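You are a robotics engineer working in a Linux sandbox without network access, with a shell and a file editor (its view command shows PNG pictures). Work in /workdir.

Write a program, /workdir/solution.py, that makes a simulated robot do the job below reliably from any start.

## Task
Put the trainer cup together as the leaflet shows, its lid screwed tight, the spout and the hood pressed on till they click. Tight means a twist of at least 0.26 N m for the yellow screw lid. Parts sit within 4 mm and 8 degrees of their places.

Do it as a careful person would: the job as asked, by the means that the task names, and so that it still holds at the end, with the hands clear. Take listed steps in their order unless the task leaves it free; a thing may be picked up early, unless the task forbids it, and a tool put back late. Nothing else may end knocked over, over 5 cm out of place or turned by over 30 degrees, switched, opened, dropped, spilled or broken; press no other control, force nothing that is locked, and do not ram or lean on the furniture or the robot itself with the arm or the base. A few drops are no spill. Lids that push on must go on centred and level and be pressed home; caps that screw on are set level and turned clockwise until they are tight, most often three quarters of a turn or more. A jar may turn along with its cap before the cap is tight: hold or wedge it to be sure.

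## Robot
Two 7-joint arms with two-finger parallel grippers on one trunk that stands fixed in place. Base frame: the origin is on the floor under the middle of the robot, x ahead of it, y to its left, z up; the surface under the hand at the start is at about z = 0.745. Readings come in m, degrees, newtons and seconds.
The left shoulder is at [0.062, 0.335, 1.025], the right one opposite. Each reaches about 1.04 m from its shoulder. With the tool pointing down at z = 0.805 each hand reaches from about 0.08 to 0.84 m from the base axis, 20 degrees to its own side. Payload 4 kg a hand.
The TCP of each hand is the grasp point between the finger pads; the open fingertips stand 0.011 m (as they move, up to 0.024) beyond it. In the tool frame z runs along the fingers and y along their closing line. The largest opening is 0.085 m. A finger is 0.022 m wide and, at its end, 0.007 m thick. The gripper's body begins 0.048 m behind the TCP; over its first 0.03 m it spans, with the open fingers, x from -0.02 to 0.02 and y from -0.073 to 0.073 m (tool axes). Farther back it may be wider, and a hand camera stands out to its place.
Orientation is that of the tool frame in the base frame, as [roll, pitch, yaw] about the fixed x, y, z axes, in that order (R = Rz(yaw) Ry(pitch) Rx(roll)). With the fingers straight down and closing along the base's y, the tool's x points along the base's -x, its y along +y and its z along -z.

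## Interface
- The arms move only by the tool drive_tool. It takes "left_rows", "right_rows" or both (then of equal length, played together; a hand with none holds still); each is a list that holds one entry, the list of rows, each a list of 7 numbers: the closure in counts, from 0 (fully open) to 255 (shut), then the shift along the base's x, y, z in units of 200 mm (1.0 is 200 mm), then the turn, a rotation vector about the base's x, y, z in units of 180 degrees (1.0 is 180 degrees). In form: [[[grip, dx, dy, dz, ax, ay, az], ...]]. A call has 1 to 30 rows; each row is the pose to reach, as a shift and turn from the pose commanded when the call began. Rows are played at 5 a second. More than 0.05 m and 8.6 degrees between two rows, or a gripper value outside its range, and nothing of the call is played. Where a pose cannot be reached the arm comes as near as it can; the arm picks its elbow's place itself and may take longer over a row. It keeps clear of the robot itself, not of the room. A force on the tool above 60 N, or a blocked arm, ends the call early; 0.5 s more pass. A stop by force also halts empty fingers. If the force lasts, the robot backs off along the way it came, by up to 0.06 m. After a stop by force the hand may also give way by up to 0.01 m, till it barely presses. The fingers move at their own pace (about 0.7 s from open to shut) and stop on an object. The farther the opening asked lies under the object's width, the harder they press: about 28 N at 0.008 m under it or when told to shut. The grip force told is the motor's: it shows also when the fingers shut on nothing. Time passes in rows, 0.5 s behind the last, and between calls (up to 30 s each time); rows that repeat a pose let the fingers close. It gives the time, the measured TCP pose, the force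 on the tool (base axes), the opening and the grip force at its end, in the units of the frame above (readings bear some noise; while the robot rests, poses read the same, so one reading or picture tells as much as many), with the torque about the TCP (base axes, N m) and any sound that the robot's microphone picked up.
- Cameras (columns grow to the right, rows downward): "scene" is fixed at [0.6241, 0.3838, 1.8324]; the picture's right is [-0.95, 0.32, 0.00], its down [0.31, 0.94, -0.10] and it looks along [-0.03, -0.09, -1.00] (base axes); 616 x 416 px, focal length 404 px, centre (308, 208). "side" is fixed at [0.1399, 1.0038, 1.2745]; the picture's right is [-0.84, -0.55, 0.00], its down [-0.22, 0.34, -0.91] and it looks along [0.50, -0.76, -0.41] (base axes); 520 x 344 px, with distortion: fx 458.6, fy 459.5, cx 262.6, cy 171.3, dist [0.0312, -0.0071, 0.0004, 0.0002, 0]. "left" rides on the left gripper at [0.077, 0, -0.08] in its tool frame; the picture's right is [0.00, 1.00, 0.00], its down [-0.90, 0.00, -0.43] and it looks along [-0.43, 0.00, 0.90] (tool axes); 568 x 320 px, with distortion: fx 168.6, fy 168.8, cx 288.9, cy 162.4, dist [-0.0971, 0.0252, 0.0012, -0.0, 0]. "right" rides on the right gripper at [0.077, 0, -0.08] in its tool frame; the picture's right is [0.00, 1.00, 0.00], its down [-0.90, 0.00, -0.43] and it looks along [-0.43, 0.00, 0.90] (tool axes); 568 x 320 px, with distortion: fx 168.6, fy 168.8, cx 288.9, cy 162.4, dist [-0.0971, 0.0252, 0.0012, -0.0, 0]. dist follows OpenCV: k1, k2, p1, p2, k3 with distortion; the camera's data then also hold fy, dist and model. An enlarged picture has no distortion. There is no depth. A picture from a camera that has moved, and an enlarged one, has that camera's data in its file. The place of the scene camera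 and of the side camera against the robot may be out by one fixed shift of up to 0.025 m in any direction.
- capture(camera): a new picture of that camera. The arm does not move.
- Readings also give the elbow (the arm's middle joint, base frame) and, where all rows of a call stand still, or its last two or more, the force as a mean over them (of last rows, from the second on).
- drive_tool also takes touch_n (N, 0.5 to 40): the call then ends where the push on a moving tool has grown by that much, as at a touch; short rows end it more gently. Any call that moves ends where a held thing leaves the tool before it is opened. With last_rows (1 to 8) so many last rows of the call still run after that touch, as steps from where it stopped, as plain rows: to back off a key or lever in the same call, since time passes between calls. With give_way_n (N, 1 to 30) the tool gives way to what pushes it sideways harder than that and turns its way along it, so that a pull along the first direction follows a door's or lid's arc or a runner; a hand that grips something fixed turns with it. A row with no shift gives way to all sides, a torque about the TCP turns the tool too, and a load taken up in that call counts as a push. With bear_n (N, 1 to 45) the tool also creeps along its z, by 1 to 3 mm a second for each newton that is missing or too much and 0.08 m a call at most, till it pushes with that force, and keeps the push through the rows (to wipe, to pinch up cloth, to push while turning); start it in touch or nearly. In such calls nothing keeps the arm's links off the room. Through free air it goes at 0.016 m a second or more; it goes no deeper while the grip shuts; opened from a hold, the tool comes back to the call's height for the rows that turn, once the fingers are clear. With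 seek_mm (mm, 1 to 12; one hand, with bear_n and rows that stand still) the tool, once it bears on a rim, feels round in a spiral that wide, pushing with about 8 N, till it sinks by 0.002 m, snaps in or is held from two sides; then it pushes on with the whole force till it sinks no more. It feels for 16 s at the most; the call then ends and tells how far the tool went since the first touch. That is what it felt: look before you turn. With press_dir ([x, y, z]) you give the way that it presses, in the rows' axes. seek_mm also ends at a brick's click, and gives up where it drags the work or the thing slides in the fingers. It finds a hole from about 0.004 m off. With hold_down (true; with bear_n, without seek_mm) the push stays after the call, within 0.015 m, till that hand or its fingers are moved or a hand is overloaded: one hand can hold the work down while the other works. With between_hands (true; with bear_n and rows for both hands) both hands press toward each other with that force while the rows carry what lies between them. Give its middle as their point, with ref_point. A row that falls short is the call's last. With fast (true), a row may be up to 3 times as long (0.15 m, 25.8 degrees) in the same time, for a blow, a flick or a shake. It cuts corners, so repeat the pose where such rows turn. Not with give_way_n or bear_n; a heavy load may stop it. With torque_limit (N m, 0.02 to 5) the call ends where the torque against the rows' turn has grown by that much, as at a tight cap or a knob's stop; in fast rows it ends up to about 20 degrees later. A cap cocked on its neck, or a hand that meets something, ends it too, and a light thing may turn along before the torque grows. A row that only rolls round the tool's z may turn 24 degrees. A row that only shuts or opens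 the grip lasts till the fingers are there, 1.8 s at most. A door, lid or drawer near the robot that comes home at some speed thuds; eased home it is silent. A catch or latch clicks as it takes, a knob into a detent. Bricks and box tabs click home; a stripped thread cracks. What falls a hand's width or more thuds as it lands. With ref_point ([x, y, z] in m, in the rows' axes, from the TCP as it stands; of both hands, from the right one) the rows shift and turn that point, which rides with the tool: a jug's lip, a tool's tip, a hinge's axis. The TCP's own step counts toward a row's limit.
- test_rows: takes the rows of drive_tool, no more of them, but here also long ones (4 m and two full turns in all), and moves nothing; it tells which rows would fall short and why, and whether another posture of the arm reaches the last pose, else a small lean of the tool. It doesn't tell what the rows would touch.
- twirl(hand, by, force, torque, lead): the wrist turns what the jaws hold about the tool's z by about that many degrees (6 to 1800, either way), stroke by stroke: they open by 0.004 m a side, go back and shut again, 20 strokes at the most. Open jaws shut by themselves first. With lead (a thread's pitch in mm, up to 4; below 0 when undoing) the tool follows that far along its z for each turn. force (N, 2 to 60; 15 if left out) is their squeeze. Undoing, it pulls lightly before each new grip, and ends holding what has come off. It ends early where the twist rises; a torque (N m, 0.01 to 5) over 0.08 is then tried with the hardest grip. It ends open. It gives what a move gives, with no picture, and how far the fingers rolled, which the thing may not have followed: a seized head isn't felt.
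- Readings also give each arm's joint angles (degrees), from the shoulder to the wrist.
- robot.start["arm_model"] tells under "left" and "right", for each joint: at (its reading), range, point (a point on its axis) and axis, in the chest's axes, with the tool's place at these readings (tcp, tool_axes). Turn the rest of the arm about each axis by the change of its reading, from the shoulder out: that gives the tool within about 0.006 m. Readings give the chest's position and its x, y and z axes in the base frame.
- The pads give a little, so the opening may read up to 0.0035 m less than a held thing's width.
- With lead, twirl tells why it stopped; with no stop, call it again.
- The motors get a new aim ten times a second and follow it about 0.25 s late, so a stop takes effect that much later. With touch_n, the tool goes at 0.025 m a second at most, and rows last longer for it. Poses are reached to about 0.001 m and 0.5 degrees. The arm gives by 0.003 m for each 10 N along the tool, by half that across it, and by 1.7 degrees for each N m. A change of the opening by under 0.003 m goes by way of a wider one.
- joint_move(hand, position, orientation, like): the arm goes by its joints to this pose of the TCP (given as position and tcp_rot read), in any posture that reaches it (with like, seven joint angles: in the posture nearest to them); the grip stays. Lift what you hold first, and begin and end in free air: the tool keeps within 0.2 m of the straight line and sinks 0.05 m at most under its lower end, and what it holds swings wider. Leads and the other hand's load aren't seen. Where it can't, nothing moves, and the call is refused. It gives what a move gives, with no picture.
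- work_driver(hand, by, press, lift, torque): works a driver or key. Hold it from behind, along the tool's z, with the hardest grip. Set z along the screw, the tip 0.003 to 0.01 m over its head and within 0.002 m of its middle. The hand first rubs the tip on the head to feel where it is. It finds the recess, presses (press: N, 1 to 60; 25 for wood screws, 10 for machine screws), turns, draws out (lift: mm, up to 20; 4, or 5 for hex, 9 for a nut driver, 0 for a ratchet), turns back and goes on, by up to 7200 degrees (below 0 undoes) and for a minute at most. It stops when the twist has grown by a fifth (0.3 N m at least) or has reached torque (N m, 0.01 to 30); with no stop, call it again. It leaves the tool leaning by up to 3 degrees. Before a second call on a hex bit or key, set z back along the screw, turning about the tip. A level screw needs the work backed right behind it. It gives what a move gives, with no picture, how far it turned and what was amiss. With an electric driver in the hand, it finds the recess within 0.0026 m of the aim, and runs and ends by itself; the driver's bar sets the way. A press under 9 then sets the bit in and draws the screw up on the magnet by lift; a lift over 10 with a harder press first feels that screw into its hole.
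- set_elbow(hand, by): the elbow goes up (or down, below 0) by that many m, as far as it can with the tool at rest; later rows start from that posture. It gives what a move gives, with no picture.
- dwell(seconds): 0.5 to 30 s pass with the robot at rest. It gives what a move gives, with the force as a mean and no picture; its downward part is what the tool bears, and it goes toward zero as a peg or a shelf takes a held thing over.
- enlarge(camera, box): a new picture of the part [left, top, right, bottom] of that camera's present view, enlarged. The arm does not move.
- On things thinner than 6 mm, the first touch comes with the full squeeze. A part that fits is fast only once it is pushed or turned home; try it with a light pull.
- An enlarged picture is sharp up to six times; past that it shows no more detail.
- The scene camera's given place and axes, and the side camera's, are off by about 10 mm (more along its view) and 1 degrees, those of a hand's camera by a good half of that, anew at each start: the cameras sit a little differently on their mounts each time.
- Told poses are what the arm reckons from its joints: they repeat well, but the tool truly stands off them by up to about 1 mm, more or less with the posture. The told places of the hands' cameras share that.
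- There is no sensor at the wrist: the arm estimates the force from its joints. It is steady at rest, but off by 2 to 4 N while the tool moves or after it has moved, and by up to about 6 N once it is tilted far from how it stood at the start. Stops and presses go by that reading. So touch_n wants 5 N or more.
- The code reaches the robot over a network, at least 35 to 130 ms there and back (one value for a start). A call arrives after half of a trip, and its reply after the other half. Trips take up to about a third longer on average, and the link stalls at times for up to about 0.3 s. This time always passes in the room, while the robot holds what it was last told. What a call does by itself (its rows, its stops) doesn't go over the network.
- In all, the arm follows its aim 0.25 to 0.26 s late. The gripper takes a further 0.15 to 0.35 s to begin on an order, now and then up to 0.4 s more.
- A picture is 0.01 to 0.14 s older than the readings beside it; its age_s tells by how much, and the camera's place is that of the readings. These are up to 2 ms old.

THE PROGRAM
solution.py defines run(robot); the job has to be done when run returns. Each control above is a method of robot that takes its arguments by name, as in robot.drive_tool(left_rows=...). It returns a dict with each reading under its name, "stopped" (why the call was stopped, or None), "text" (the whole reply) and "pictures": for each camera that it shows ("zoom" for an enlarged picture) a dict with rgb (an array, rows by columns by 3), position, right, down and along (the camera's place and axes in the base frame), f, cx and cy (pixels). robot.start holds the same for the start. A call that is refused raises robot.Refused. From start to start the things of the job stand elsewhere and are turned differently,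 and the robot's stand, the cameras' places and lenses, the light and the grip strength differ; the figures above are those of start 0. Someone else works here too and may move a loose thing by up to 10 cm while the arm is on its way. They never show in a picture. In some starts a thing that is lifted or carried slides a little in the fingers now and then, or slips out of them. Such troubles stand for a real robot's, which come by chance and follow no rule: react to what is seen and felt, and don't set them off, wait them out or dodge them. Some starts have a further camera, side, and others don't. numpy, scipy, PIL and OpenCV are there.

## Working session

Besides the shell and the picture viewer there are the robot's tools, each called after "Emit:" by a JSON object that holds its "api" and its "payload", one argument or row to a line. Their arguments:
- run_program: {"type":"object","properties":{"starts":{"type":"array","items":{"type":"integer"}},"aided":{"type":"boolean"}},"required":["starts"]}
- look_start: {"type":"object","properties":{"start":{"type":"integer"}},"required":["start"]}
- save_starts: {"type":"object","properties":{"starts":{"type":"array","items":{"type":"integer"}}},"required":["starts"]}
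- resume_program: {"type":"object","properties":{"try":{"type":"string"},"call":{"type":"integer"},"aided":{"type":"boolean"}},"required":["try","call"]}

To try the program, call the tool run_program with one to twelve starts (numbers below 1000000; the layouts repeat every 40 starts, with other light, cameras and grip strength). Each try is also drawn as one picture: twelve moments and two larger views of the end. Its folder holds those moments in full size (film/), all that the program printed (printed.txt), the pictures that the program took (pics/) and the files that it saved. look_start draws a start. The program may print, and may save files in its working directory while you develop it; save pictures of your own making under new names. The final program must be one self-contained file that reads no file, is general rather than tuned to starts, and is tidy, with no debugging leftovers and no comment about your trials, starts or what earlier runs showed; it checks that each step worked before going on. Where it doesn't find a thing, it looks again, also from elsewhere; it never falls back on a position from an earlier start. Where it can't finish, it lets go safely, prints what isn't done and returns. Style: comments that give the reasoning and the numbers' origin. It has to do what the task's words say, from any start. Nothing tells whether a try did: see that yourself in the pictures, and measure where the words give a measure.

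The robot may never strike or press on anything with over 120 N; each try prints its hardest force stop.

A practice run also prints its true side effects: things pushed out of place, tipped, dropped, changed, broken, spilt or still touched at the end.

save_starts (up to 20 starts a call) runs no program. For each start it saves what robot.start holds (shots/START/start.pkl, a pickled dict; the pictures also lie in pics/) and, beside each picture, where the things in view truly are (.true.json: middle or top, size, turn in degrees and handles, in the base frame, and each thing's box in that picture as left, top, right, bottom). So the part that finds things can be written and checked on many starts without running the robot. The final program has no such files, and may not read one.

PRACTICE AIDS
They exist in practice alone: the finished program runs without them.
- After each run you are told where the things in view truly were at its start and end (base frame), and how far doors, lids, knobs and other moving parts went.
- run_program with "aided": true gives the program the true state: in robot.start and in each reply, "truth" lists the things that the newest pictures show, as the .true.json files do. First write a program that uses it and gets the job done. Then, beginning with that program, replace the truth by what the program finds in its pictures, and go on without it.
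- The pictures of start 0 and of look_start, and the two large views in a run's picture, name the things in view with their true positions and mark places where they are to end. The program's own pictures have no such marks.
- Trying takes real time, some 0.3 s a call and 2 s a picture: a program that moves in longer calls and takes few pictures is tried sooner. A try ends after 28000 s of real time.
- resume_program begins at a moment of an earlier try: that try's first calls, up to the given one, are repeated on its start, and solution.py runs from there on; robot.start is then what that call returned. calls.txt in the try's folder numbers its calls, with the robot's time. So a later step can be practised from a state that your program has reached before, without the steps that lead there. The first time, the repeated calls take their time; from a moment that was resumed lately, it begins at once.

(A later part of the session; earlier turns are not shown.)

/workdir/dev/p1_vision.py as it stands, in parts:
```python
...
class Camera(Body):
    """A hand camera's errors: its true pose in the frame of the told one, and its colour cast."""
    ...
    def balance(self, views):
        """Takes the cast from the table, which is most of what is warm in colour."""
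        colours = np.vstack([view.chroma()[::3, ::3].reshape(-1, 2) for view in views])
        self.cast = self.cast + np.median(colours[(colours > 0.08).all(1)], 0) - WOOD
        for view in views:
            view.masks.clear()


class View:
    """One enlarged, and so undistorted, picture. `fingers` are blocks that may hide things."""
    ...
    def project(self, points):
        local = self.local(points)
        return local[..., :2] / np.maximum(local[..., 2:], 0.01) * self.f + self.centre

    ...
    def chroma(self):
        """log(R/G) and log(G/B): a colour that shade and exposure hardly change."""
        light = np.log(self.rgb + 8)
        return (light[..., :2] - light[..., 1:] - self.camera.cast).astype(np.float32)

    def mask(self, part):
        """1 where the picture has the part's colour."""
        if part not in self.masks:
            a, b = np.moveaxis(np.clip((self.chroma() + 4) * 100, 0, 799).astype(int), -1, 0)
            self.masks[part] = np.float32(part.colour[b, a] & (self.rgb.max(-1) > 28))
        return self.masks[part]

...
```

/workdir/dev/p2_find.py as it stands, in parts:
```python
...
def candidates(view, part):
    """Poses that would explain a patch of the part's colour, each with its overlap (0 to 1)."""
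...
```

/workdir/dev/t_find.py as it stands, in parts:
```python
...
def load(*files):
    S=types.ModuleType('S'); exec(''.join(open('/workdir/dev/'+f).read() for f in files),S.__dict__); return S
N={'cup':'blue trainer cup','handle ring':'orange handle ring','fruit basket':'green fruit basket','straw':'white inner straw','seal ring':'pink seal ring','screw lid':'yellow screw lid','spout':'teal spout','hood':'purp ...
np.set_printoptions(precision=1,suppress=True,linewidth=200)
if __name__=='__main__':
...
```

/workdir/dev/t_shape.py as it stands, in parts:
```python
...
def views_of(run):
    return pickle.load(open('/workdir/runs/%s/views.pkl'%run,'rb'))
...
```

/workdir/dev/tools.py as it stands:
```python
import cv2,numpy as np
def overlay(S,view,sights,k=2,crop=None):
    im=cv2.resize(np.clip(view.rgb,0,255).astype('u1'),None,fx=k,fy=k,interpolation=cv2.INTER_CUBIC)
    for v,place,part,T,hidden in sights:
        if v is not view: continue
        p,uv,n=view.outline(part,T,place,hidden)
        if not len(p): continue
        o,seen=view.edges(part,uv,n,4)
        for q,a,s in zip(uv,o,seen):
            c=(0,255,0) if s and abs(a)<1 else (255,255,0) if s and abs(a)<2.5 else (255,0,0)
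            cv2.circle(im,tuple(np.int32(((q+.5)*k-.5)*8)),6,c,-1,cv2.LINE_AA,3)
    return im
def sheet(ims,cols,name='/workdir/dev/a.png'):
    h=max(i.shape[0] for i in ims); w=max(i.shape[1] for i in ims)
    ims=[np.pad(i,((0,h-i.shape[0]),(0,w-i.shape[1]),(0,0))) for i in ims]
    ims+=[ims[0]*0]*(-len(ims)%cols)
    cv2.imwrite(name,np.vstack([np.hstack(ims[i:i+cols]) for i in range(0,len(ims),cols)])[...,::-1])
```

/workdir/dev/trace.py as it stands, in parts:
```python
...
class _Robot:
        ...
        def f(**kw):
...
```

```bash
cd /workdir && grep -n "drive l\|^.*> \|^.*< \|heard" runs/020_start42/trace.txt | sed -n 8,140p | cut -c1-170 | head -110; python3 - <<'E'
import pickle,numpy as np,cv2
F=pickle.load(open('runs/020_start44/views.pkl','rb'))
ims=[f['zoom']['rgb'] for f in F[:2]]
a=cv2.imread('runs/020_start41/fits/021.jpg')[:320,:,::-1]
cv2.imwrite('/tmp/a.png',np.vstack([np.hstack(ims),a])[...,::-1])
E
```

```text
26:  18.9 #9      > plan_grip cup
27:  18.9 #9      < plan_grip [563. 276. 858.] b-6 t0
28:  26.3 #10     . drive l 15  [563.8 275.6 948.1] o62.3 g0 F [-1.6 -1.6  0.2] q [-148  -39 -129   81  -31   74   27]  
35:  26.3 #12     > plan_grip cup
36:  26.3 #12     < plan_grip [564. 276. 858.] b-6 t0
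37:  27.8 #13     . drive l 3  [563.3 274.3 882.5] o62.3 g0 F [-0.3 -1.3  0.6] q [-149  -44 -131   87  -35   66   30]  
38:  30.0 #14     . drive l 8 {'touch_n': 6} [563.4 274.2 857.2] o62.3 g0 F [ 0.9 -1.5  1.6] q [-149  -46 -132   89  -37   63   31]  
39:  30.0 #14     > close_on cup
42:  31.7 #16      . drive l 2  [563.5 274.2 857.6] o48.1 g33 F [ 0.2 -1.4  1.8] q [-149  -46 -132   89  -37   63   32]  
43:  32.6 #17      . drive l 2  [563.3 274.1 877.1] o48.1 g34 F [ 0.1 -0.2 -2.3] q [-148  -44 -131   87  -36   65   31]  
44:  32.6 #17     < close_on True
45:  32.6 #17    > choose_site
46:  32.6 #17    < choose_site [292. 210. 745.]
47:  32.6 #17    > stand cup [292. 210. 745.]
48:  35.7 #18     . drive l 12  [291.3 208.5 884.3] o48.1 g34 F [-0.8 -0.6 -0.8] q [-103  -18 -114  132  -24   43    6]  
51:  36.5 #20     . drive l 1  [292.3 209.9 869.2] o48.1 g33 F [-0.7 -1.6 -0.4] q [-107  -20 -117  132  -28   42   10]  
52:  38.2 #21     . drive l 7 {'touch_n': 6} [292.4 209.4 857.4] o48.1 g33 F [-1.2 -1.3  0.9] q [-109  -22 -119  134  -31   40   13] stopped in row 5 (left hand): the for
53:  39.5 #22     . drive l 2  [292.4 209.4 857.4] o61.9 g0 F [-0.7 -1.2  1.2] q [-109  -22 -119  134  -31   40   13]  
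54:  43.7 #23    . drive l 18  [292.6 208.3 897.7] o61.9 g0 F [-0.6 -0.5  0.1] q [-116  -11 -133  130  -11   43   91]  
55:  48.4 #25    . drive l 20  [292.2 208.  898. ] o61.9 g0 F [-0.9 -1.5  0. ] q [-93 -24 -98 130 -31  51 -34]  
56:  50.6 #26    . drive l 8  [292.2 208.5 898. ] o61.9 g0 F [-0.7 -0.5 -0.3] q [-90 -31 -89 130 -38  57 -55]  
70:  61.5 #31    > bear_angle
73:  61.5 #32    < bear_angle np.float64(2.0290360046457607)
74:  61.5 #32   > join handle ring
75:  61.5 #32    > pick handle ring
76:  61.5 #32     > plan_grip handle ring
77:  61.5 #32     < plan_grip [504. 575. 812.] b89 t2
78:  66.0 #33     . drive l 15  [503.8 574.6 902.4] o73.9 g0 F [-1.4 -0.9 -0.4] q [-175  -54 -104   86  -55   83  -15]  
84:  66.0 #35     > plan_grip handle ring
85:  66.0 #35     < plan_grip [504. 575. 814.] b89 t2
86:  67.6 #36     . drive l 3  [505.3 574.2 831.7] o73.9 g0 F [-1.8 -0.6  1.7] q [-175  -62 -105   89  -62   78  -11]  
87:  69.4 #37     . drive l 6 {'touch_n': 6} [504.8 573.8 813.8] o73.9 g0 F [-1.1 -0.5  1.6] q [-175  -64 -105   90  -64   78  -10]  
88:  69.4 #37     > close_on handle ring
91:  70.9 #39      . drive l 2  [504.8 573.8 814.1] o60.0 g33 F [-0.9  0.3  1.9] q [-175  -64 -105   90  -64   78  -10]  
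92:  71.8 #40      . drive l 2  [504.7 574.1 833.8] o60.0 g32 F [-1.2 -0.4 -0.5] q [-175  -62 -104   89  -62   79  -10]  
93:  71.8 #40     < close_on True
94:  71.8 #40    > offer handle ring [0. 0. 0.]
95:  76.6 #41     . drive l 21  [290.6 209.9 878.3] o60.0 g32 F [-1.3 -0.9  0.8] q [-95 -30 -96 132 -40  52  52]  
101:  78.1 #44     . drive l 3  [290.  213.6 879.3] o60.0 g32 F [-1.  -1.4 -1. ] q [-94 -30 -95 132 -40  52  51]  
107:  79.6 #47     . drive l 3  [289.2 217.2 878.6] o60.0 g33 F [-0.8 -0.5  0.7] q [-94 -30 -94 133 -40  51  52]  
113:  81.1 #50     . drive l 3  [289.7 219.  879.5] o60.0 g33 F [-1.6 -1.8  0. ] q [-95 -30 -94 133 -40  52  52]  
119:  82.6 #53     . drive l 3  [288.4 220.9 878. ] o60.0 g33 F [-1.3  0.1  0.4] q [-95 -30 -94 133 -40  51  52]  
120:  83.8 #54     . drive l 8 {'touch_n': 6} [288.3 220.4 872. ] o60.0 g33 F [-1.2 -0.6  1.8] q [-97 -30 -96 134 -41  50  54] stopped in row 3 (left hand): the force on 
121:  83.8 #54    < offer np.False_
122:  83.8 #54    > offer handle ring [0.  1.2 0. ]
123:  86.0 #55     . drive l 8  [289.  223.2 879.5] o60.0 g32 F [-1.7 -1.4  0.2] q [-95 -29 -95 133 -38  50  51]  
130:  89.3 #59     . drive l 3  [289.2 216.  878.4] o60.0 g33 F [-0.1 -0.3 -0.4] q [-95 -29 -96 133 -39  50  51]  
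136:  90.8 #62     . drive l 3  [289.2 216.  878.4] o60.0 g33 F [-0.6  0.5 -0.6] q [-95 -29 -96 133 -39  51  50]  
137:  92.1 #63     . drive l 8 {'touch_n': 6} [289.8 215.1 871.3] o60.0 g32 F [-1.1 -0.2  0. ] q [-96 -30 -97 134 -41  50  52] stopped in row 4 (left hand): the force on 
138:  92.1 #63    < offer np.False_
139:  92.1 #63    > offer handle ring [ 0.  -1.2  0. ]
140:  94.2 #64     . drive l 8  [289.2 217.  879.8] o60.0 g32 F [-1.1 -1.1  0. ] q [-95 -28 -97 133 -38  50  49]  
146:  95.7 #67     . drive l 3  [289.8 211.5 878.6] o60.0 g32 F [-2.3 -0.6  0. ] q [-94 -29 -97 132 -38  50  48]  
152:  97.2 #70     . drive l 3  [290.7 215.  878.7] o60.0 g32 F [-2.5 -0.7 -0.9] q [-95 -28 -97 133 -38  50  49]  
158:  98.7 #73     . drive l 3  [288.9 217.3 878.2] o60.0 g33 F [-1.7 -2.2 -0.7] q [-95 -29 -97 133 -38  50  49]  
164: 100.2 #76     . drive l 3  [288.4 216.6 879.3] o60.0 g32 F [ 0.1 -1.5 -0.9] q [-94 -28 -96 133 -38  50  49]  
165: 101.5 #77     . drive l 8 {'touch_n': 6} [289.1 216.7 871.5] o60.0 g32 F [-2.3 -1.6  1.4] q [-97 -29 -99 133 -39  49  51] stopped in row 4 (left hand): the force on 
166: 101.5 #77    < offer np.False_
167: 101.5 #77    > offer handle ring [0.  2.4 0. ]
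168: 103.7 #78     . drive l 8  [288.8 219.6 879.2] o60.0 g33 F [ 0.7 -1.6  0.8] q [-96 -28 -98 133 -36  49  48]  
174: 105.2 #81     . drive l 3  [289.3 218.3 879.1] o60.0 g32 F [ 1.  -0.7  0.2] q [-96 -28 -98 132 -36  50  48]  
180: 106.7 #84     . drive l 3  [289.3 216.7 877.3] o60.0 g33 F [ 0.2 -1.4  1.3] q [-96 -28 -99 132 -37  50  48]  
186: 108.2 #87     . drive l 3  [291.  212.4 878.6] o60.0 g33 F [-0.9 -0.2  0.1] q [-95 -28 -98 132 -37  50  47]  
192: 109.6 #90     . drive l 3  [290.1 212.9 878.7] o60.0 g32 F [ 0.3 -0.9 -1.1] q [-96 -29 -99 131 -37  51  47]  
193: 110.9 #91     . drive l 8 {'touch_n': 6} [290.5 212.6 870.6] o60.0 g32 F [-0.7 -1.6 -0.5] q [ -97  -30 -100  132  -38   50   48] stopped in row 4 (left hand): the fo
194: 110.9 #91    < offer np.False_
195: 110.9 #91    > offer handle ring [ 0.  -2.4  0. ]
196: 113.1 #92     . drive l 8  [291.  213.4 880. ] o60.0 g32 F [-1.3 -1.1  1.6] q [-96 -28 -99 131 -36  50  46]  
203: 116.4 #96     . drive l 3  [291.1 206.6 877.9] o60.0 g32 F [-1.2  0.1  0.2] q [ -97  -31 -101  128  -35   54   44]  
209: 117.8 #99     . drive l 3  [292.  211.8 878.1] o60.0 g32 F [ 0.7 -2.2 -0.1] q [ -99  -31 -102  128  -35   54   45]  
215: 119.3 #102    . drive l 3  [291.5 207.4 877.9] o60.0 g33 F [-0.4 -0.5  0.1] q [ -98  -31 -101  128  -35   55   44]  
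216: 121.7 #103    . drive l 8 {'touch_n': 6} [291.4 207.4 847.2] o60.0 g33 F [ 0.2 -1.1  2.8] q [-103  -34 -107  131  -41   50   49] stopped in row 8 (left hand): the fo
217: 121.7 #103   < offer np.True_
218: 123.2 #104   . drive l 2  [291.5 207.4 847.2] o73.9 g0 F [ 0.  -1.4  1.5] q [-103  -34 -107  131  -41   50   49]  
219: 123.2 #104   > sits handle ring 0.0363
220: 125.4 #105    . drive l 8  [290.6 210.6 897.9] o73.5 g0 F [-0.4 -0.9  0.9] q [-92 -25 -96 130 -32  52  42]  
226: 125.4 #107   < sits np.True_
227: 125.4 #107  > join fruit basket
228: 125.4 #107   > pick fruit basket
229: 125.4 #107    > plan_grip fruit basket
230: 125.4 #107    < plan_grip [711. 679. 823.] b28 t20
231: 130.0 #108    . drive l 20  [648.9 609.9 913.2] o61.6 g0 F [-1.8  0.1  1.3] q [-175  -70  -85   72  -85   89   49]  ['left hand out of reach, approached as far as th
235: 130.0 #110    > plan_grip fruit basket
236: 130.0 #110    < plan_grip [710. 680. 822.] b28 t20
237: 131.0 #111    . drive l 6  [650.9 609.8 913.5] o61.6 g0 F [-1.9 -0.4  0.6] q [-176  -70  -86   72  -85   89   49]  ['left hand out of reach, approached as far as the
238: 132.8 #112    . drive l 6 {'touch_n': 6} [650.9 609.8 896.3] o61.6 g0 F [-1.9 -0.1  2.1] q [-175  -72  -86   74  -86   87   50]  
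239: 132.8 #112    > close_on fruit basket
242: 132.8 #113    < close_on False
243: 134.1 #114    . drive l 3  [650.4 608.8 936.5] o61.6 g0 F [-1.7 -0.3  0.3] q [-175  -66  -88   71  -81   87   48]  ['left hand out of reach, approached as far as the
244: 134.1 #114    > plan_grip fruit basket
245: 134.1 #114    < plan_grip [711. 680. 822.] b28 t20
246: 134.8 #115    . drive l 5  [650.3 606.9 955.9] o61.6 g0 F [ 0.1 -0.6  1.2] q [-176  -64  -89   69  -78   87   46]  ['left hand out of reach, approached as far as the
250: 134.8 #117    > plan_grip fruit basket
251: 134.8 #117    < plan_grip [711. 680. 821.] b28 t20
252: 135.8 #118    . drive l 6  [651.9 608.5 952.7] o61.9 g0 F [-1.7  0.2  2.6] q [-175  -64  -89   70  -78   86   46]  ['left hand out of reach, approached as far as the
253: 137.6 #119    . drive l 6 {'touch_n': 6} [651.9 608.9 935.6] o61.6 g0 F [-1.2 -1.   1.9] q [-175  -66  -90   71  -79   85   47]  
254: 137.6 #119    > close_on fruit basket
257: 137.6 #120    < close_on False
258: 138.7 #121    . drive l 3  [653.1 606.4 966.2] o61.9 g0 F [-0.2 -0.3  0.3] q [-176  -63  -89   68  -78   87   46]  ['left hand out of reach, approached as far as the
259: 138.7 #121    > plan_grip fruit basket
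260: 138.7 #121    < plan_grip [710. 680. 822.] b28 t20
261: 139.5 #122    . drive l 5  [654.3 605.  976.9] o61.6 g0 F [-1.5  0.7  0.6] q [-175  -62  -88   67  -77   88   45]  ['left hand out of reach, approached as far as the
265: 139.5 #124    > plan_grip fruit basket
266: 139.5 #124    < plan_grip [711. 680. 820.] b28 t20
267: 140.5 #125    . drive l 7  [655.7 605.1 975.8] o61.6 g0 F [-2.6  0.1  1. ] q [-175  -63  -89   67  -77   88   45]  ['left hand out of reach, approached as far as the
268: 142.3 #126    . drive l 6 {'touch_n': 6} [655.6 605.8 958. ] o61.6 g0 F [-0.8 -1.2  0.7] q [-175  -64  -89   69  -78   86   46]  
269: 142.3 #126    > close_on fruit basket
272: 142.3 #127    < close_on False
273: 143.4 #128    . drive l 3  [655.9 604.4 982.9] o61.9 g0 F [-1.7 -0.2 -0.1] q [-175  -61  -90   66  -75   87   44]  ['left hand out of reach, approached as far as the
274: 143.4 #128    > plan_grip fruit basket
```

View /tmp/a.png

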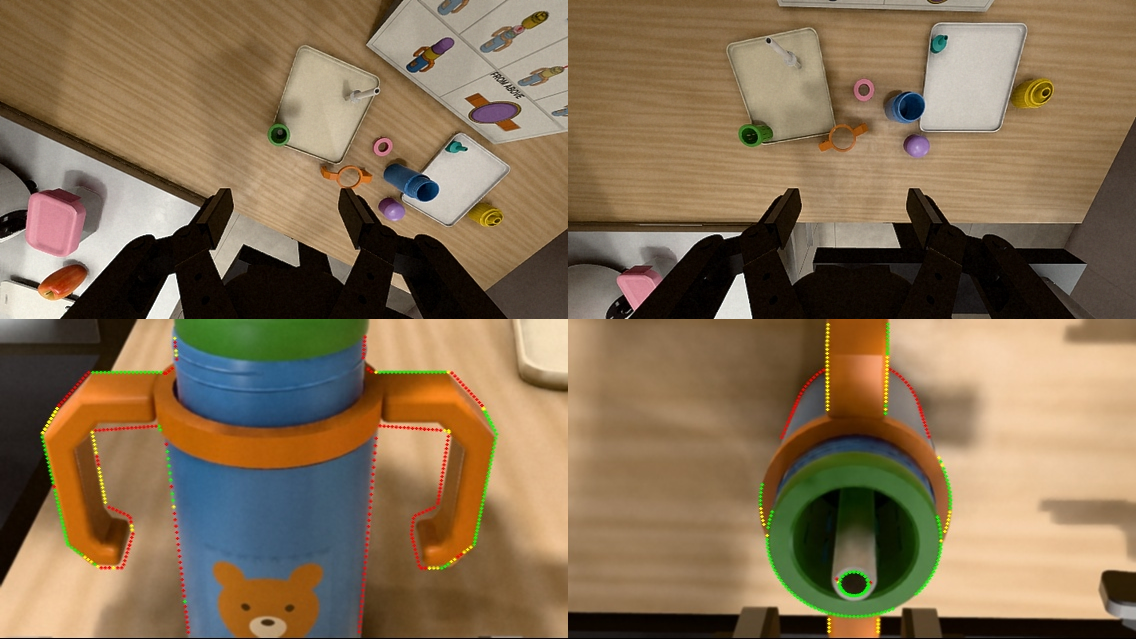

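```bash
cd /workdir && sed -n '10,24p;56,69p;94,120p' runs/020_start42/trace.txt | cut -c1-190; python3 - <<'E'
import pickle,numpy as np,cv2,glob
for s in range(40):
    f='shots/%d/start.pkl'%s
    try: d=pickle.load(open(f,'rb'))
    except Exception as e: continue
    if s<40: print(s,np.round(d['left_joint angles']).astype(int),np.round(d['right_joint angles']).astype(int),np.round(d['left_position'],2),np.round(d['right_position'],2))
ims=[cv2.imread('runs/020_start42/fits/%03d.jpg'%i)[:320] for i in (10,11,13)]
print([i.shape for i in ims])
cv2.imwrite('/tmp/a.png',np.vstack(ims))
E
```

```text
  18.9 #9     locate seal ring True [671.8 329.2 745.9] lean 8 err[ 1.  -1.9  0.9] tilt 7.5/0
  18.9 #9     locate screw lid True [515.9 374.8 740.9] lean 0 err[-3.1 -0.2 -4.1] tilt 0.0/0
  18.9 #9     locate spout True [608.3 -23.3 745.8] lean 0 err[ 2.3 -3.3  0.8] tilt 0.0/0
  18.9 #9     locate hood True [552.5  50.9 750. ] lean 0 err[ 0.5 -3.1  1. ] tilt 0.0/0
  18.9 #9     FIT 1 cu0.95 cu0.67 cu0.83 cu0.88 ri0.66 ri0.75 ri0.67 ri0.82 ba0.96 ba1.00 ba0.93 ba0.56 ri0.68 ri1.00 ri0.72 ri0.00 li0.86 li0.63 li0.00 li1.00 sp1.00 sp1.00 sp0.87 sp1.00 ho
  18.9 #9          cam [ 1.4 -3.4 -3.6] [-4.9 -6.1  1.7]
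  18.9 #9           cup [563.2 275.6 745. ] lean 0.1 err[ 1.3 -0.4  0. ] tilt 0.1/0 yaw 0.0/-11.0 
  18.9 #9           handle ring [505.8 574.  747.4] lean 1.9 err[1.1 1.7 0.3] tilt 1.9/2 yaw 115.1/115.0 
  18.9 #9           fruit basket [716.  682.3 747.6] lean 0.0 err[2.  1.3 2.1] tilt 0.0/0 
  18.9 #9           seal ring [672.8 331.1 748. ] lean 5.7 err[2.2 0.1 2.9] tilt 5.7/0 
  18.9 #9           screw lid [520.4 375.8 743.9] lean 0.0 err[ 1.4  0.8 -1.1] tilt 0.0/0 
  18.9 #9           spout [607.  -22.7 744.4] lean 0.0 err[ 1.  -2.7 -0.6] tilt 0.0/0 
  18.9 #9           hood [552.9  51.9 749.4] lean 0.0 err[ 0.9 -2.1  0.4] tilt 0.0/0 
  18.9 #9     locate straw True [658.1 500.2 749. ] lean 0 err[2.  0.2 0.5] tilt 0.1/0
  18.9 #9    > set_up_cup
  50.6 #26    . drive l 8  [292.2 208.5 898. ] o61.9 g0 F [-0.7 -0.5 -0.3] q [-90 -31 -89 130 -38  57 -55]  
  50.6 #27    FIT 5 ri0.66 ri0.72 ri0.60 ri0.82 ba0.96 ba1.00 ba0.93 ba0.53 ri0.68 ri1.00 ri0.72 ri0.00 li0.86 li0.63 li0.13 li1.00 sp1.00 sp1.00 sp0.87 sp1.00 ho0.40 ho0.86 ho0.84 ho0.90 cu
  50.6 #27         cam [ 1.2 -2.9 -1. ] [-4.9 -5.7  2.4]
  50.6 #27          handle ring [505.6 572.7 746.6] lean 2.2 err[ 0.9  0.5 -0.4] tilt 2.2/2 yaw 114.9/115.0 
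  50.6 #27          fruit basket [715.  681.2 745.7] lean 0.1 err[1.  0.2 0.2] tilt 0.1/0 
  50.6 #27          seal ring [671.4 330.9 746.7] lean 4.3 err[ 0.9 -0.1  1.7] tilt 4.3/0 
  50.6 #27          screw lid [520.  375.6 743.2] lean 0.0 err[ 1.   0.6 -1.8] tilt 0.0/0 
  50.6 #27          spout [605.7 -21.3 744.1] lean 0.0 err[-0.3 -1.2 -0.9] tilt 0.0/0 
  50.6 #27          hood [552.   53.  749.1] lean 0.1 err[-0.  -1.   0.1] tilt 0.1/0 
  50.6 #27          cup [290.5 210.7 745.1] lean 0.0 err[-0.5  0.7  0.1] tilt 0.0/0 yaw 0.0/-5.0 
  58.2 #28    . joint r 0  [359.9  29.7 999.6] o85.1 g0 F [ 3.5 -1.9  0.3] q [-36  76 -81 132  49  -7  35]  
  61.5 #29    . drive r 12  [290.  106.4 827. ] o68.4 g0 F [ 1.3 -3.2  0.8] q [-10  90 -48 133  48 -44  58]  
  61.5 #31    FIT 6 cu0.74
  61.5 #31         cam [ 1.5 -4.7  6.1] [ 1.2  4.7 -6.2]
  71.8 #40    > offer handle ring [0. 0. 0.]
  76.6 #41     . drive l 21  [290.6 209.9 878.3] o60.0 g32 F [-1.3 -0.9  0.8] q [-95 -30 -96 132 -40  52  52]  
  76.6 #43     FIT 10 ri0.40 ri0.82 cu0.46 cu0.13
  76.6 #43           handle ring [290.4 210.7 812.3] lean 0.5 err[-0.4  0.9  0.3] tilt 0.5/1 yaw -0.6/0.0 held [-0.1  0.5 16.1] [ 0.4 -0.1]
  76.6 #43           cup [290.2 215.2 745.1] lean 0.0 err[-0.8  5.2  0.1] tilt 0.0/0 yaw 0.0/-5.0 
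  76.6 #43          cam [ 0.9 -3.  -0.7] [-5.1 -5.9  3. ]
  76.6 #43          cam [ 1.6 -5.   6. ] [ 2.7  5.7 -6.6]
  78.1 #44     . drive l 3  [290.  213.6 879.3] o60.0 g32 F [-1.  -1.4 -1. ] q [-94 -30 -95 132 -40  52  51]  
  78.1 #46     FIT 11 ri0.42 ri0.80 cu0.49 cu0.21
  78.1 #46           handle ring [289.8 214.7 813.6] lean 0.2 err[-0.1  0.6  0.6] tilt 0.2/0 yaw -0.3/1.0 held [-0.2  0.7 16. ] [ 0.4 -0.1]
  78.1 #46           cup [289.5 217.5 745.1] lean 0.0 err[-1.5  7.5  0.1] tilt 0.0/0 yaw 0.0/-5.0 
  78.1 #46          cam [ 1.1 -3.  -0.6] [-5.7 -5.7  2.9]
  78.1 #46          cam [ 1.5 -5.   5.8] [ 3.   5.3 -6.8]
  79.6 #47     . drive l 3  [289.2 217.2 878.6] o60.0 g33 F [-0.8 -0.5  0.7] q [-94 -30 -94 133 -40  51  52]  
  79.6 #49     FIT 12 ri0.44 ri0.83 cu0.48 cu0.27
  79.6 #49           handle ring [289.3 217.9 812.6] lean 0.4 err[0.1 0.9 0.6] tilt 0.4/1 yaw 0.3/1.0 held [-0.1  0.7 16.2] [ 0.4 -0.1]
  79.6 #49           cup [288.8 220.1 745.1] lean 0.0 err[-2.2 10.1  0.1] tilt 0.0/0 yaw 0.0/-5.0 
  79.6 #49          cam [ 1.1 -3.1 -0.6] [-5.2 -5.9  2.9]
  79.6 #49          cam [ 1.4 -4.9  5.8] [ 2.4  5.  -7.2]
  81.1 #50     . drive l 3  [289.7 219.  879.5] o60.0 g33 F [-1.6 -1.8  0. ] q [-95 -30 -94 133 -40  52  52]  
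  81.1 #52     FIT 13 ri0.40 ri0.83 cu0.44 cu0.17
  81.1 #52           handle ring [289.7 219.9 813.3] lean 0.3 err[-0.1  0.9  0.3] tilt 0.3/0 yaw 0.4/1.0 held [ 0.1  0.9 16.1] [ 0.6 -0.3]
  81.1 #52           cup [288.7 221.7 745.1] lean 0.0 err[-2.3 11.7  0.1] tilt 0.0/0 yaw 0.0/-5.0 
  81.1 #52          cam [ 1.  -2.9 -0.6] [-4.8 -5.9  2.7]
  81.1 #52          cam [ 1.6 -4.9  5.8] [ 2.6  5.4 -6.3]
  82.6 #53     . drive l 3  [288.4 220.9 878. ] o60.0 g33 F [-1.3  0.1  0.4] q [-95 -30 -94 133 -40  51  52]  
  83.8 #54     . drive l 8 {'touch_n': 6} [288.3 220.4 872. ] o60.0 g33 F [-1.2 -0.6  1.8] q [-97 -30 -96 134 -41  50  54] stopped in row 3 (left hand): the force on the tool changed by as m
0 [  19   10   43   83   -6   90 -156] [ 49  22   3  79  -1  79 134] [0.42 0.43 1.13] [0.38 0.01 1.04]
1 [-56  35 -96  87  35  96 142] [ 27  23 -11  69   4  89 143] [0.43 0.34 1.1 ] [ 0.46 -0.06  1.1 ]
2 [  -3   18   35   82  -10   83 -142] [ 47  20   0  69   0  90 134] [0.44 0.53 1.08] [0.38 0.   1.11]
3 [  12   18   38   82  -11   84 -155] [ 38  18  -7  85   2  78 135] [0.48 0.43 1.08] [ 0.37 -0.03  1.05]
4 [  38   28   83   89  -28   87 -134] [ 45  19   0  76   0  85 135] [0.45 0.44 1.06] [ 0.38 -0.01  1.09]
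5 [  20   24   62   81  -21   88 -138] [ 52  23   6  73  -2  84 133] [0.47 0.48 1.08] [0.37 0.03 1.07]
6 [ -10   17   30   83   -8   82 -140] [ 51  23   4  71  -2  86 132] [0.43 0.56 1.07] [0.37 0.03 1.08]
7 [-47  31 -86  82  31  95 145] [ 44  17   0  76   0  87 136] [0.45 0.31 1.11] [ 0.38 -0.02  1.1 ]
8 [   0    6   32   86   -3   88 -148] [ 51  27   0  79   0  74 130] [0.38 0.5  1.12] [0.37 0.05 1.  ]
9 [  32   24   63   85  -21   84 -150] [ 42  19  -3  85   1  76 135] [0.48 0.4  1.07] [ 0.38 -0.02  1.04]
10 [  -2   20   38   86  -12   78 -140] [ 46  22   0  81   0  78 133] [0.45 0.54 1.04] [0.38 0.01 1.04]
11 [-109  -14  -65   97  -13   89 -135] [ 48  23   0  67   0  90 131] [0.31 0.44 1.11] [0.37 0.03 1.1 ]
12 [  -4   13   35   85   -8   84 -141] [ 49  24   0  77   0  79 131] [0.41 0.53 1.09] [0.37 0.03 1.04]
13 [116 -33  84  96  33  88 145] [ 44  18  -1  75   0  87 135] [0.42 0.34 1.06] [ 0.38 -0.01  1.1 ]
14 [  12   12   39   80   -8   90 -154] [ 42  17  -1  71   0  92 136] [0.44 0.45 1.13] [ 0.37 -0.03  1.13]
15 [  26    6   47   93   -4   83 -159] [ 48  23  -1  67   0  90 131] [0.4  0.42 1.09] [0.38 0.03 1.1 ]
16 [125 -42  71  85  41 106 134] [ 34  17 -10  89   3  74 135] [0.43 0.33 1.12] [ 0.37 -0.05  1.03]
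17 [ -12   26   31   76  -13   82 -137] [ 49  21   3  71  -1  88 134] [0.48 0.58 1.04] [0.38 0.01 1.1 ]
18 [  30   24   63   83  -22   86 -148] [ 46  20  -1  68   0  91 133] [0.49 0.41 1.07] [0.38 0.01 1.12]
19 [  -6    7   24   84   -3   90 -150] [ 45  20  -1  77   0  83 134] [0.39 0.49 1.13] [ 0.38 -0.    1.08]
20 [ -12   27   29   75  -13   82 -139] [  18   30   55   81  -24   81 -143] [0.48 0.58 1.04] [ 0.52 -0.45  1.03]
21 [   2   12   25   80   -5   90 -158] [ 34  15 -10  80   2  85 136] [0.44 0.45 1.13] [ 0.37 -0.05  1.09]
22 [  23   16   51   86  -13   83 -152] [ 44  18  -1  74   0  88 135] [0.45 0.43 1.08] [ 0.38 -0.02  1.11]
23 [  -2   31   40   74  -20   82 -140] [ 46  20   0  74   0  86 134] [0.52 0.54 1.02] [ 0.38 -0.    1.09]
24 [ -20    2   14  102    0   76 -146] [ 51  29  -2  76   1  75 127] [0.33 0.51 1.06] [0.37 0.07 1.  ]
25 [  14   17   34   86  -10   80 -160] [ 43  16   1  76   0  88 138] [0.48 0.41 1.06] [ 0.37 -0.04  1.11]
26 [  11   22   41   77  -14   86 -152] [ 33  16 -11  88   3  76 135] [0.5  0.45 1.08] [ 0.37 -0.05  1.04]
27 [  41   22   65   80  -20   90 -158] [ 19  24 -21  78   8  80 140] [0.48 0.34 1.11] [ 0.45 -0.08  1.05]
28 [  -8   30   37   72  -18   83 -137] [ 48  21   2  80  -1  79 134] [0.51 0.57 1.03] [0.38 0.01 1.05]
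29 [  -2   12   30   87   -6   82 -148] [ 48  21   1  76   0  83 134] [0.42 0.5  1.08] [0.38 0.01 1.07]
30 [   1   12   29   81   -6   88 -153] [ 46  23  -2  80   1  77 132] [0.44 0.47 1.11] [0.38 0.02 1.03]
31 [  23   25   37   82  -15   78 -166] [ 14  24 -27  81  11  77 139] [0.53 0.34 1.03] [ 0.45 -0.09  1.03]
32 [ -20   18   21   88   -7   75 -138] [ 49  22   1  70   0  88 133] [0.41 0.58 1.03] [0.38 0.02 1.1 ]
33 [   5    8   30   89   -4   85 -155] [ 50  22   4  75  -1  83 134] [0.4  0.46 1.1 ] [0.38 0.02 1.07]
34 [  -1   24   38   81  -15   80 -141] [ 46  18   2  74  -1  87 136] [0.48 0.53 1.04] [ 0.38 -0.02  1.1 ]
35 [ -17    7   23   86   -3   88 -140] [ 47  22   0  81   0  78 133] [0.35 0.55 1.12] [0.38 0.01 1.04]
36 [   5   16   33   75   -9   91 -153] [ 46  36   1  51  -1  93 135] [0.46 0.46 1.13] [0.45 0.07 1.07]
37 [  -3   20   35   78  -11   85 -143] [ 51  26   2  80  -1  74 131] [0.46 0.53 1.08] [0.37 0.04 1.  ]
38 [  18   13   46   80  -10   90 -152] [ 42  19  -4  81   1  80 134] [0.44 0.45 1.12] [ 0.38 -0.02  1.06]
39 [ -63   -6  -32   98   -3   87 -148] [ 52  25   4  77  -2  78 132] [0.3  0.45 1.12] [0.37 0.04 1.03]
[(320, 1136, 3), (320, 1136, 3), (320, 1136, 3)]
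```

View /tmp/a.png

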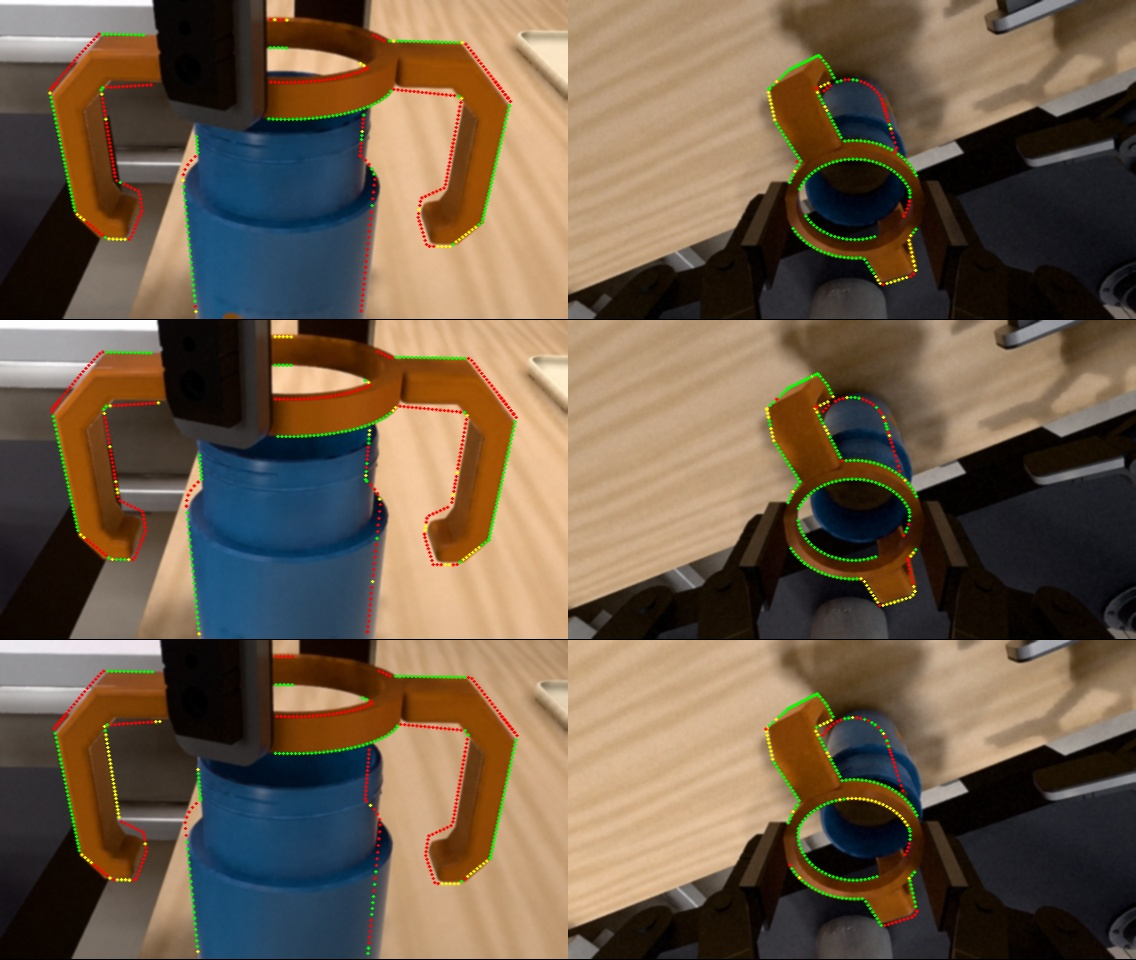

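```bash
cd /workdir && cat > /tmp/t.py <<'E'
import sys; sys.path.insert(0,'/workdir/dev')
from t_shape import *
S=load('p1_vision.py','p2_find.py')
F=views_of('020_start44'); cam=S.Camera(); V=[S.View(f['zoom'],cam,[]) for f in F[:4]]; cam.balance(V); print(cam.cast)
ims=[]
for v in V:
    uv=v.project(np.array([.59,.349,.773])).astype(int); sl=np.s_[max(uv[1]-35,0):uv[1]+35,uv[0]-45:uv[0]+45]
    a=v.rgb[sl].astype('u1'); m=np.dstack([v.mask(S.RING)[sl]*255]*3).astype('u1'); c=v.chroma()[sl]
    ca=np.dstack([np.clip(c[...,0]*300,0,255)]*3).astype('u1'); cb=np.dstack([np.clip(c[...,1]*200,0,255)]*3).astype('u1')
    ims.append(cv2.resize(np.vstack([a,m,ca]),None,fx=4,fy=4,interpolation=cv2.INTER_NEAREST))
    print([ (round(s,2),T[:3,3].round(3)) for s,T in S.candidates(v,S.RING)], np.percentile(c[...,0],[5,50,75,90,95,99]), np.percentile(c[...,1],[5,50,75,90,95,99]))
cv2.imwrite('/tmp/a.png',np.hstack(ims)[...,::-1])
E
sed -i 's/precision=1/precision=2/' dev/t_find.py; python3 /tmp/t.py
```

```text
[0.03 0.06]
[(np.float64(0.51), array([-0.13,  0.91,  0.75]))] [0.04 0.17 0.24 0.42 0.49 0.67] [-0.12  0.22  0.27  0.51  0.62  1.15]
[] [0.06 0.15 0.19 0.29 0.42 0.55] [0.15 0.2  0.28 0.48 0.72 1.2 ]
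[(np.float64(0.37), array([0.91, 0.12, 0.75]))] [0.04 0.16 0.2  0.35 0.45 0.57] [0.13 0.24 0.3  0.56 0.76 1.35]
[] [0.02 0.17 0.26 0.34 0.44 0.55] [-0.16  0.26  0.38  0.61  0.74  1.27]
```

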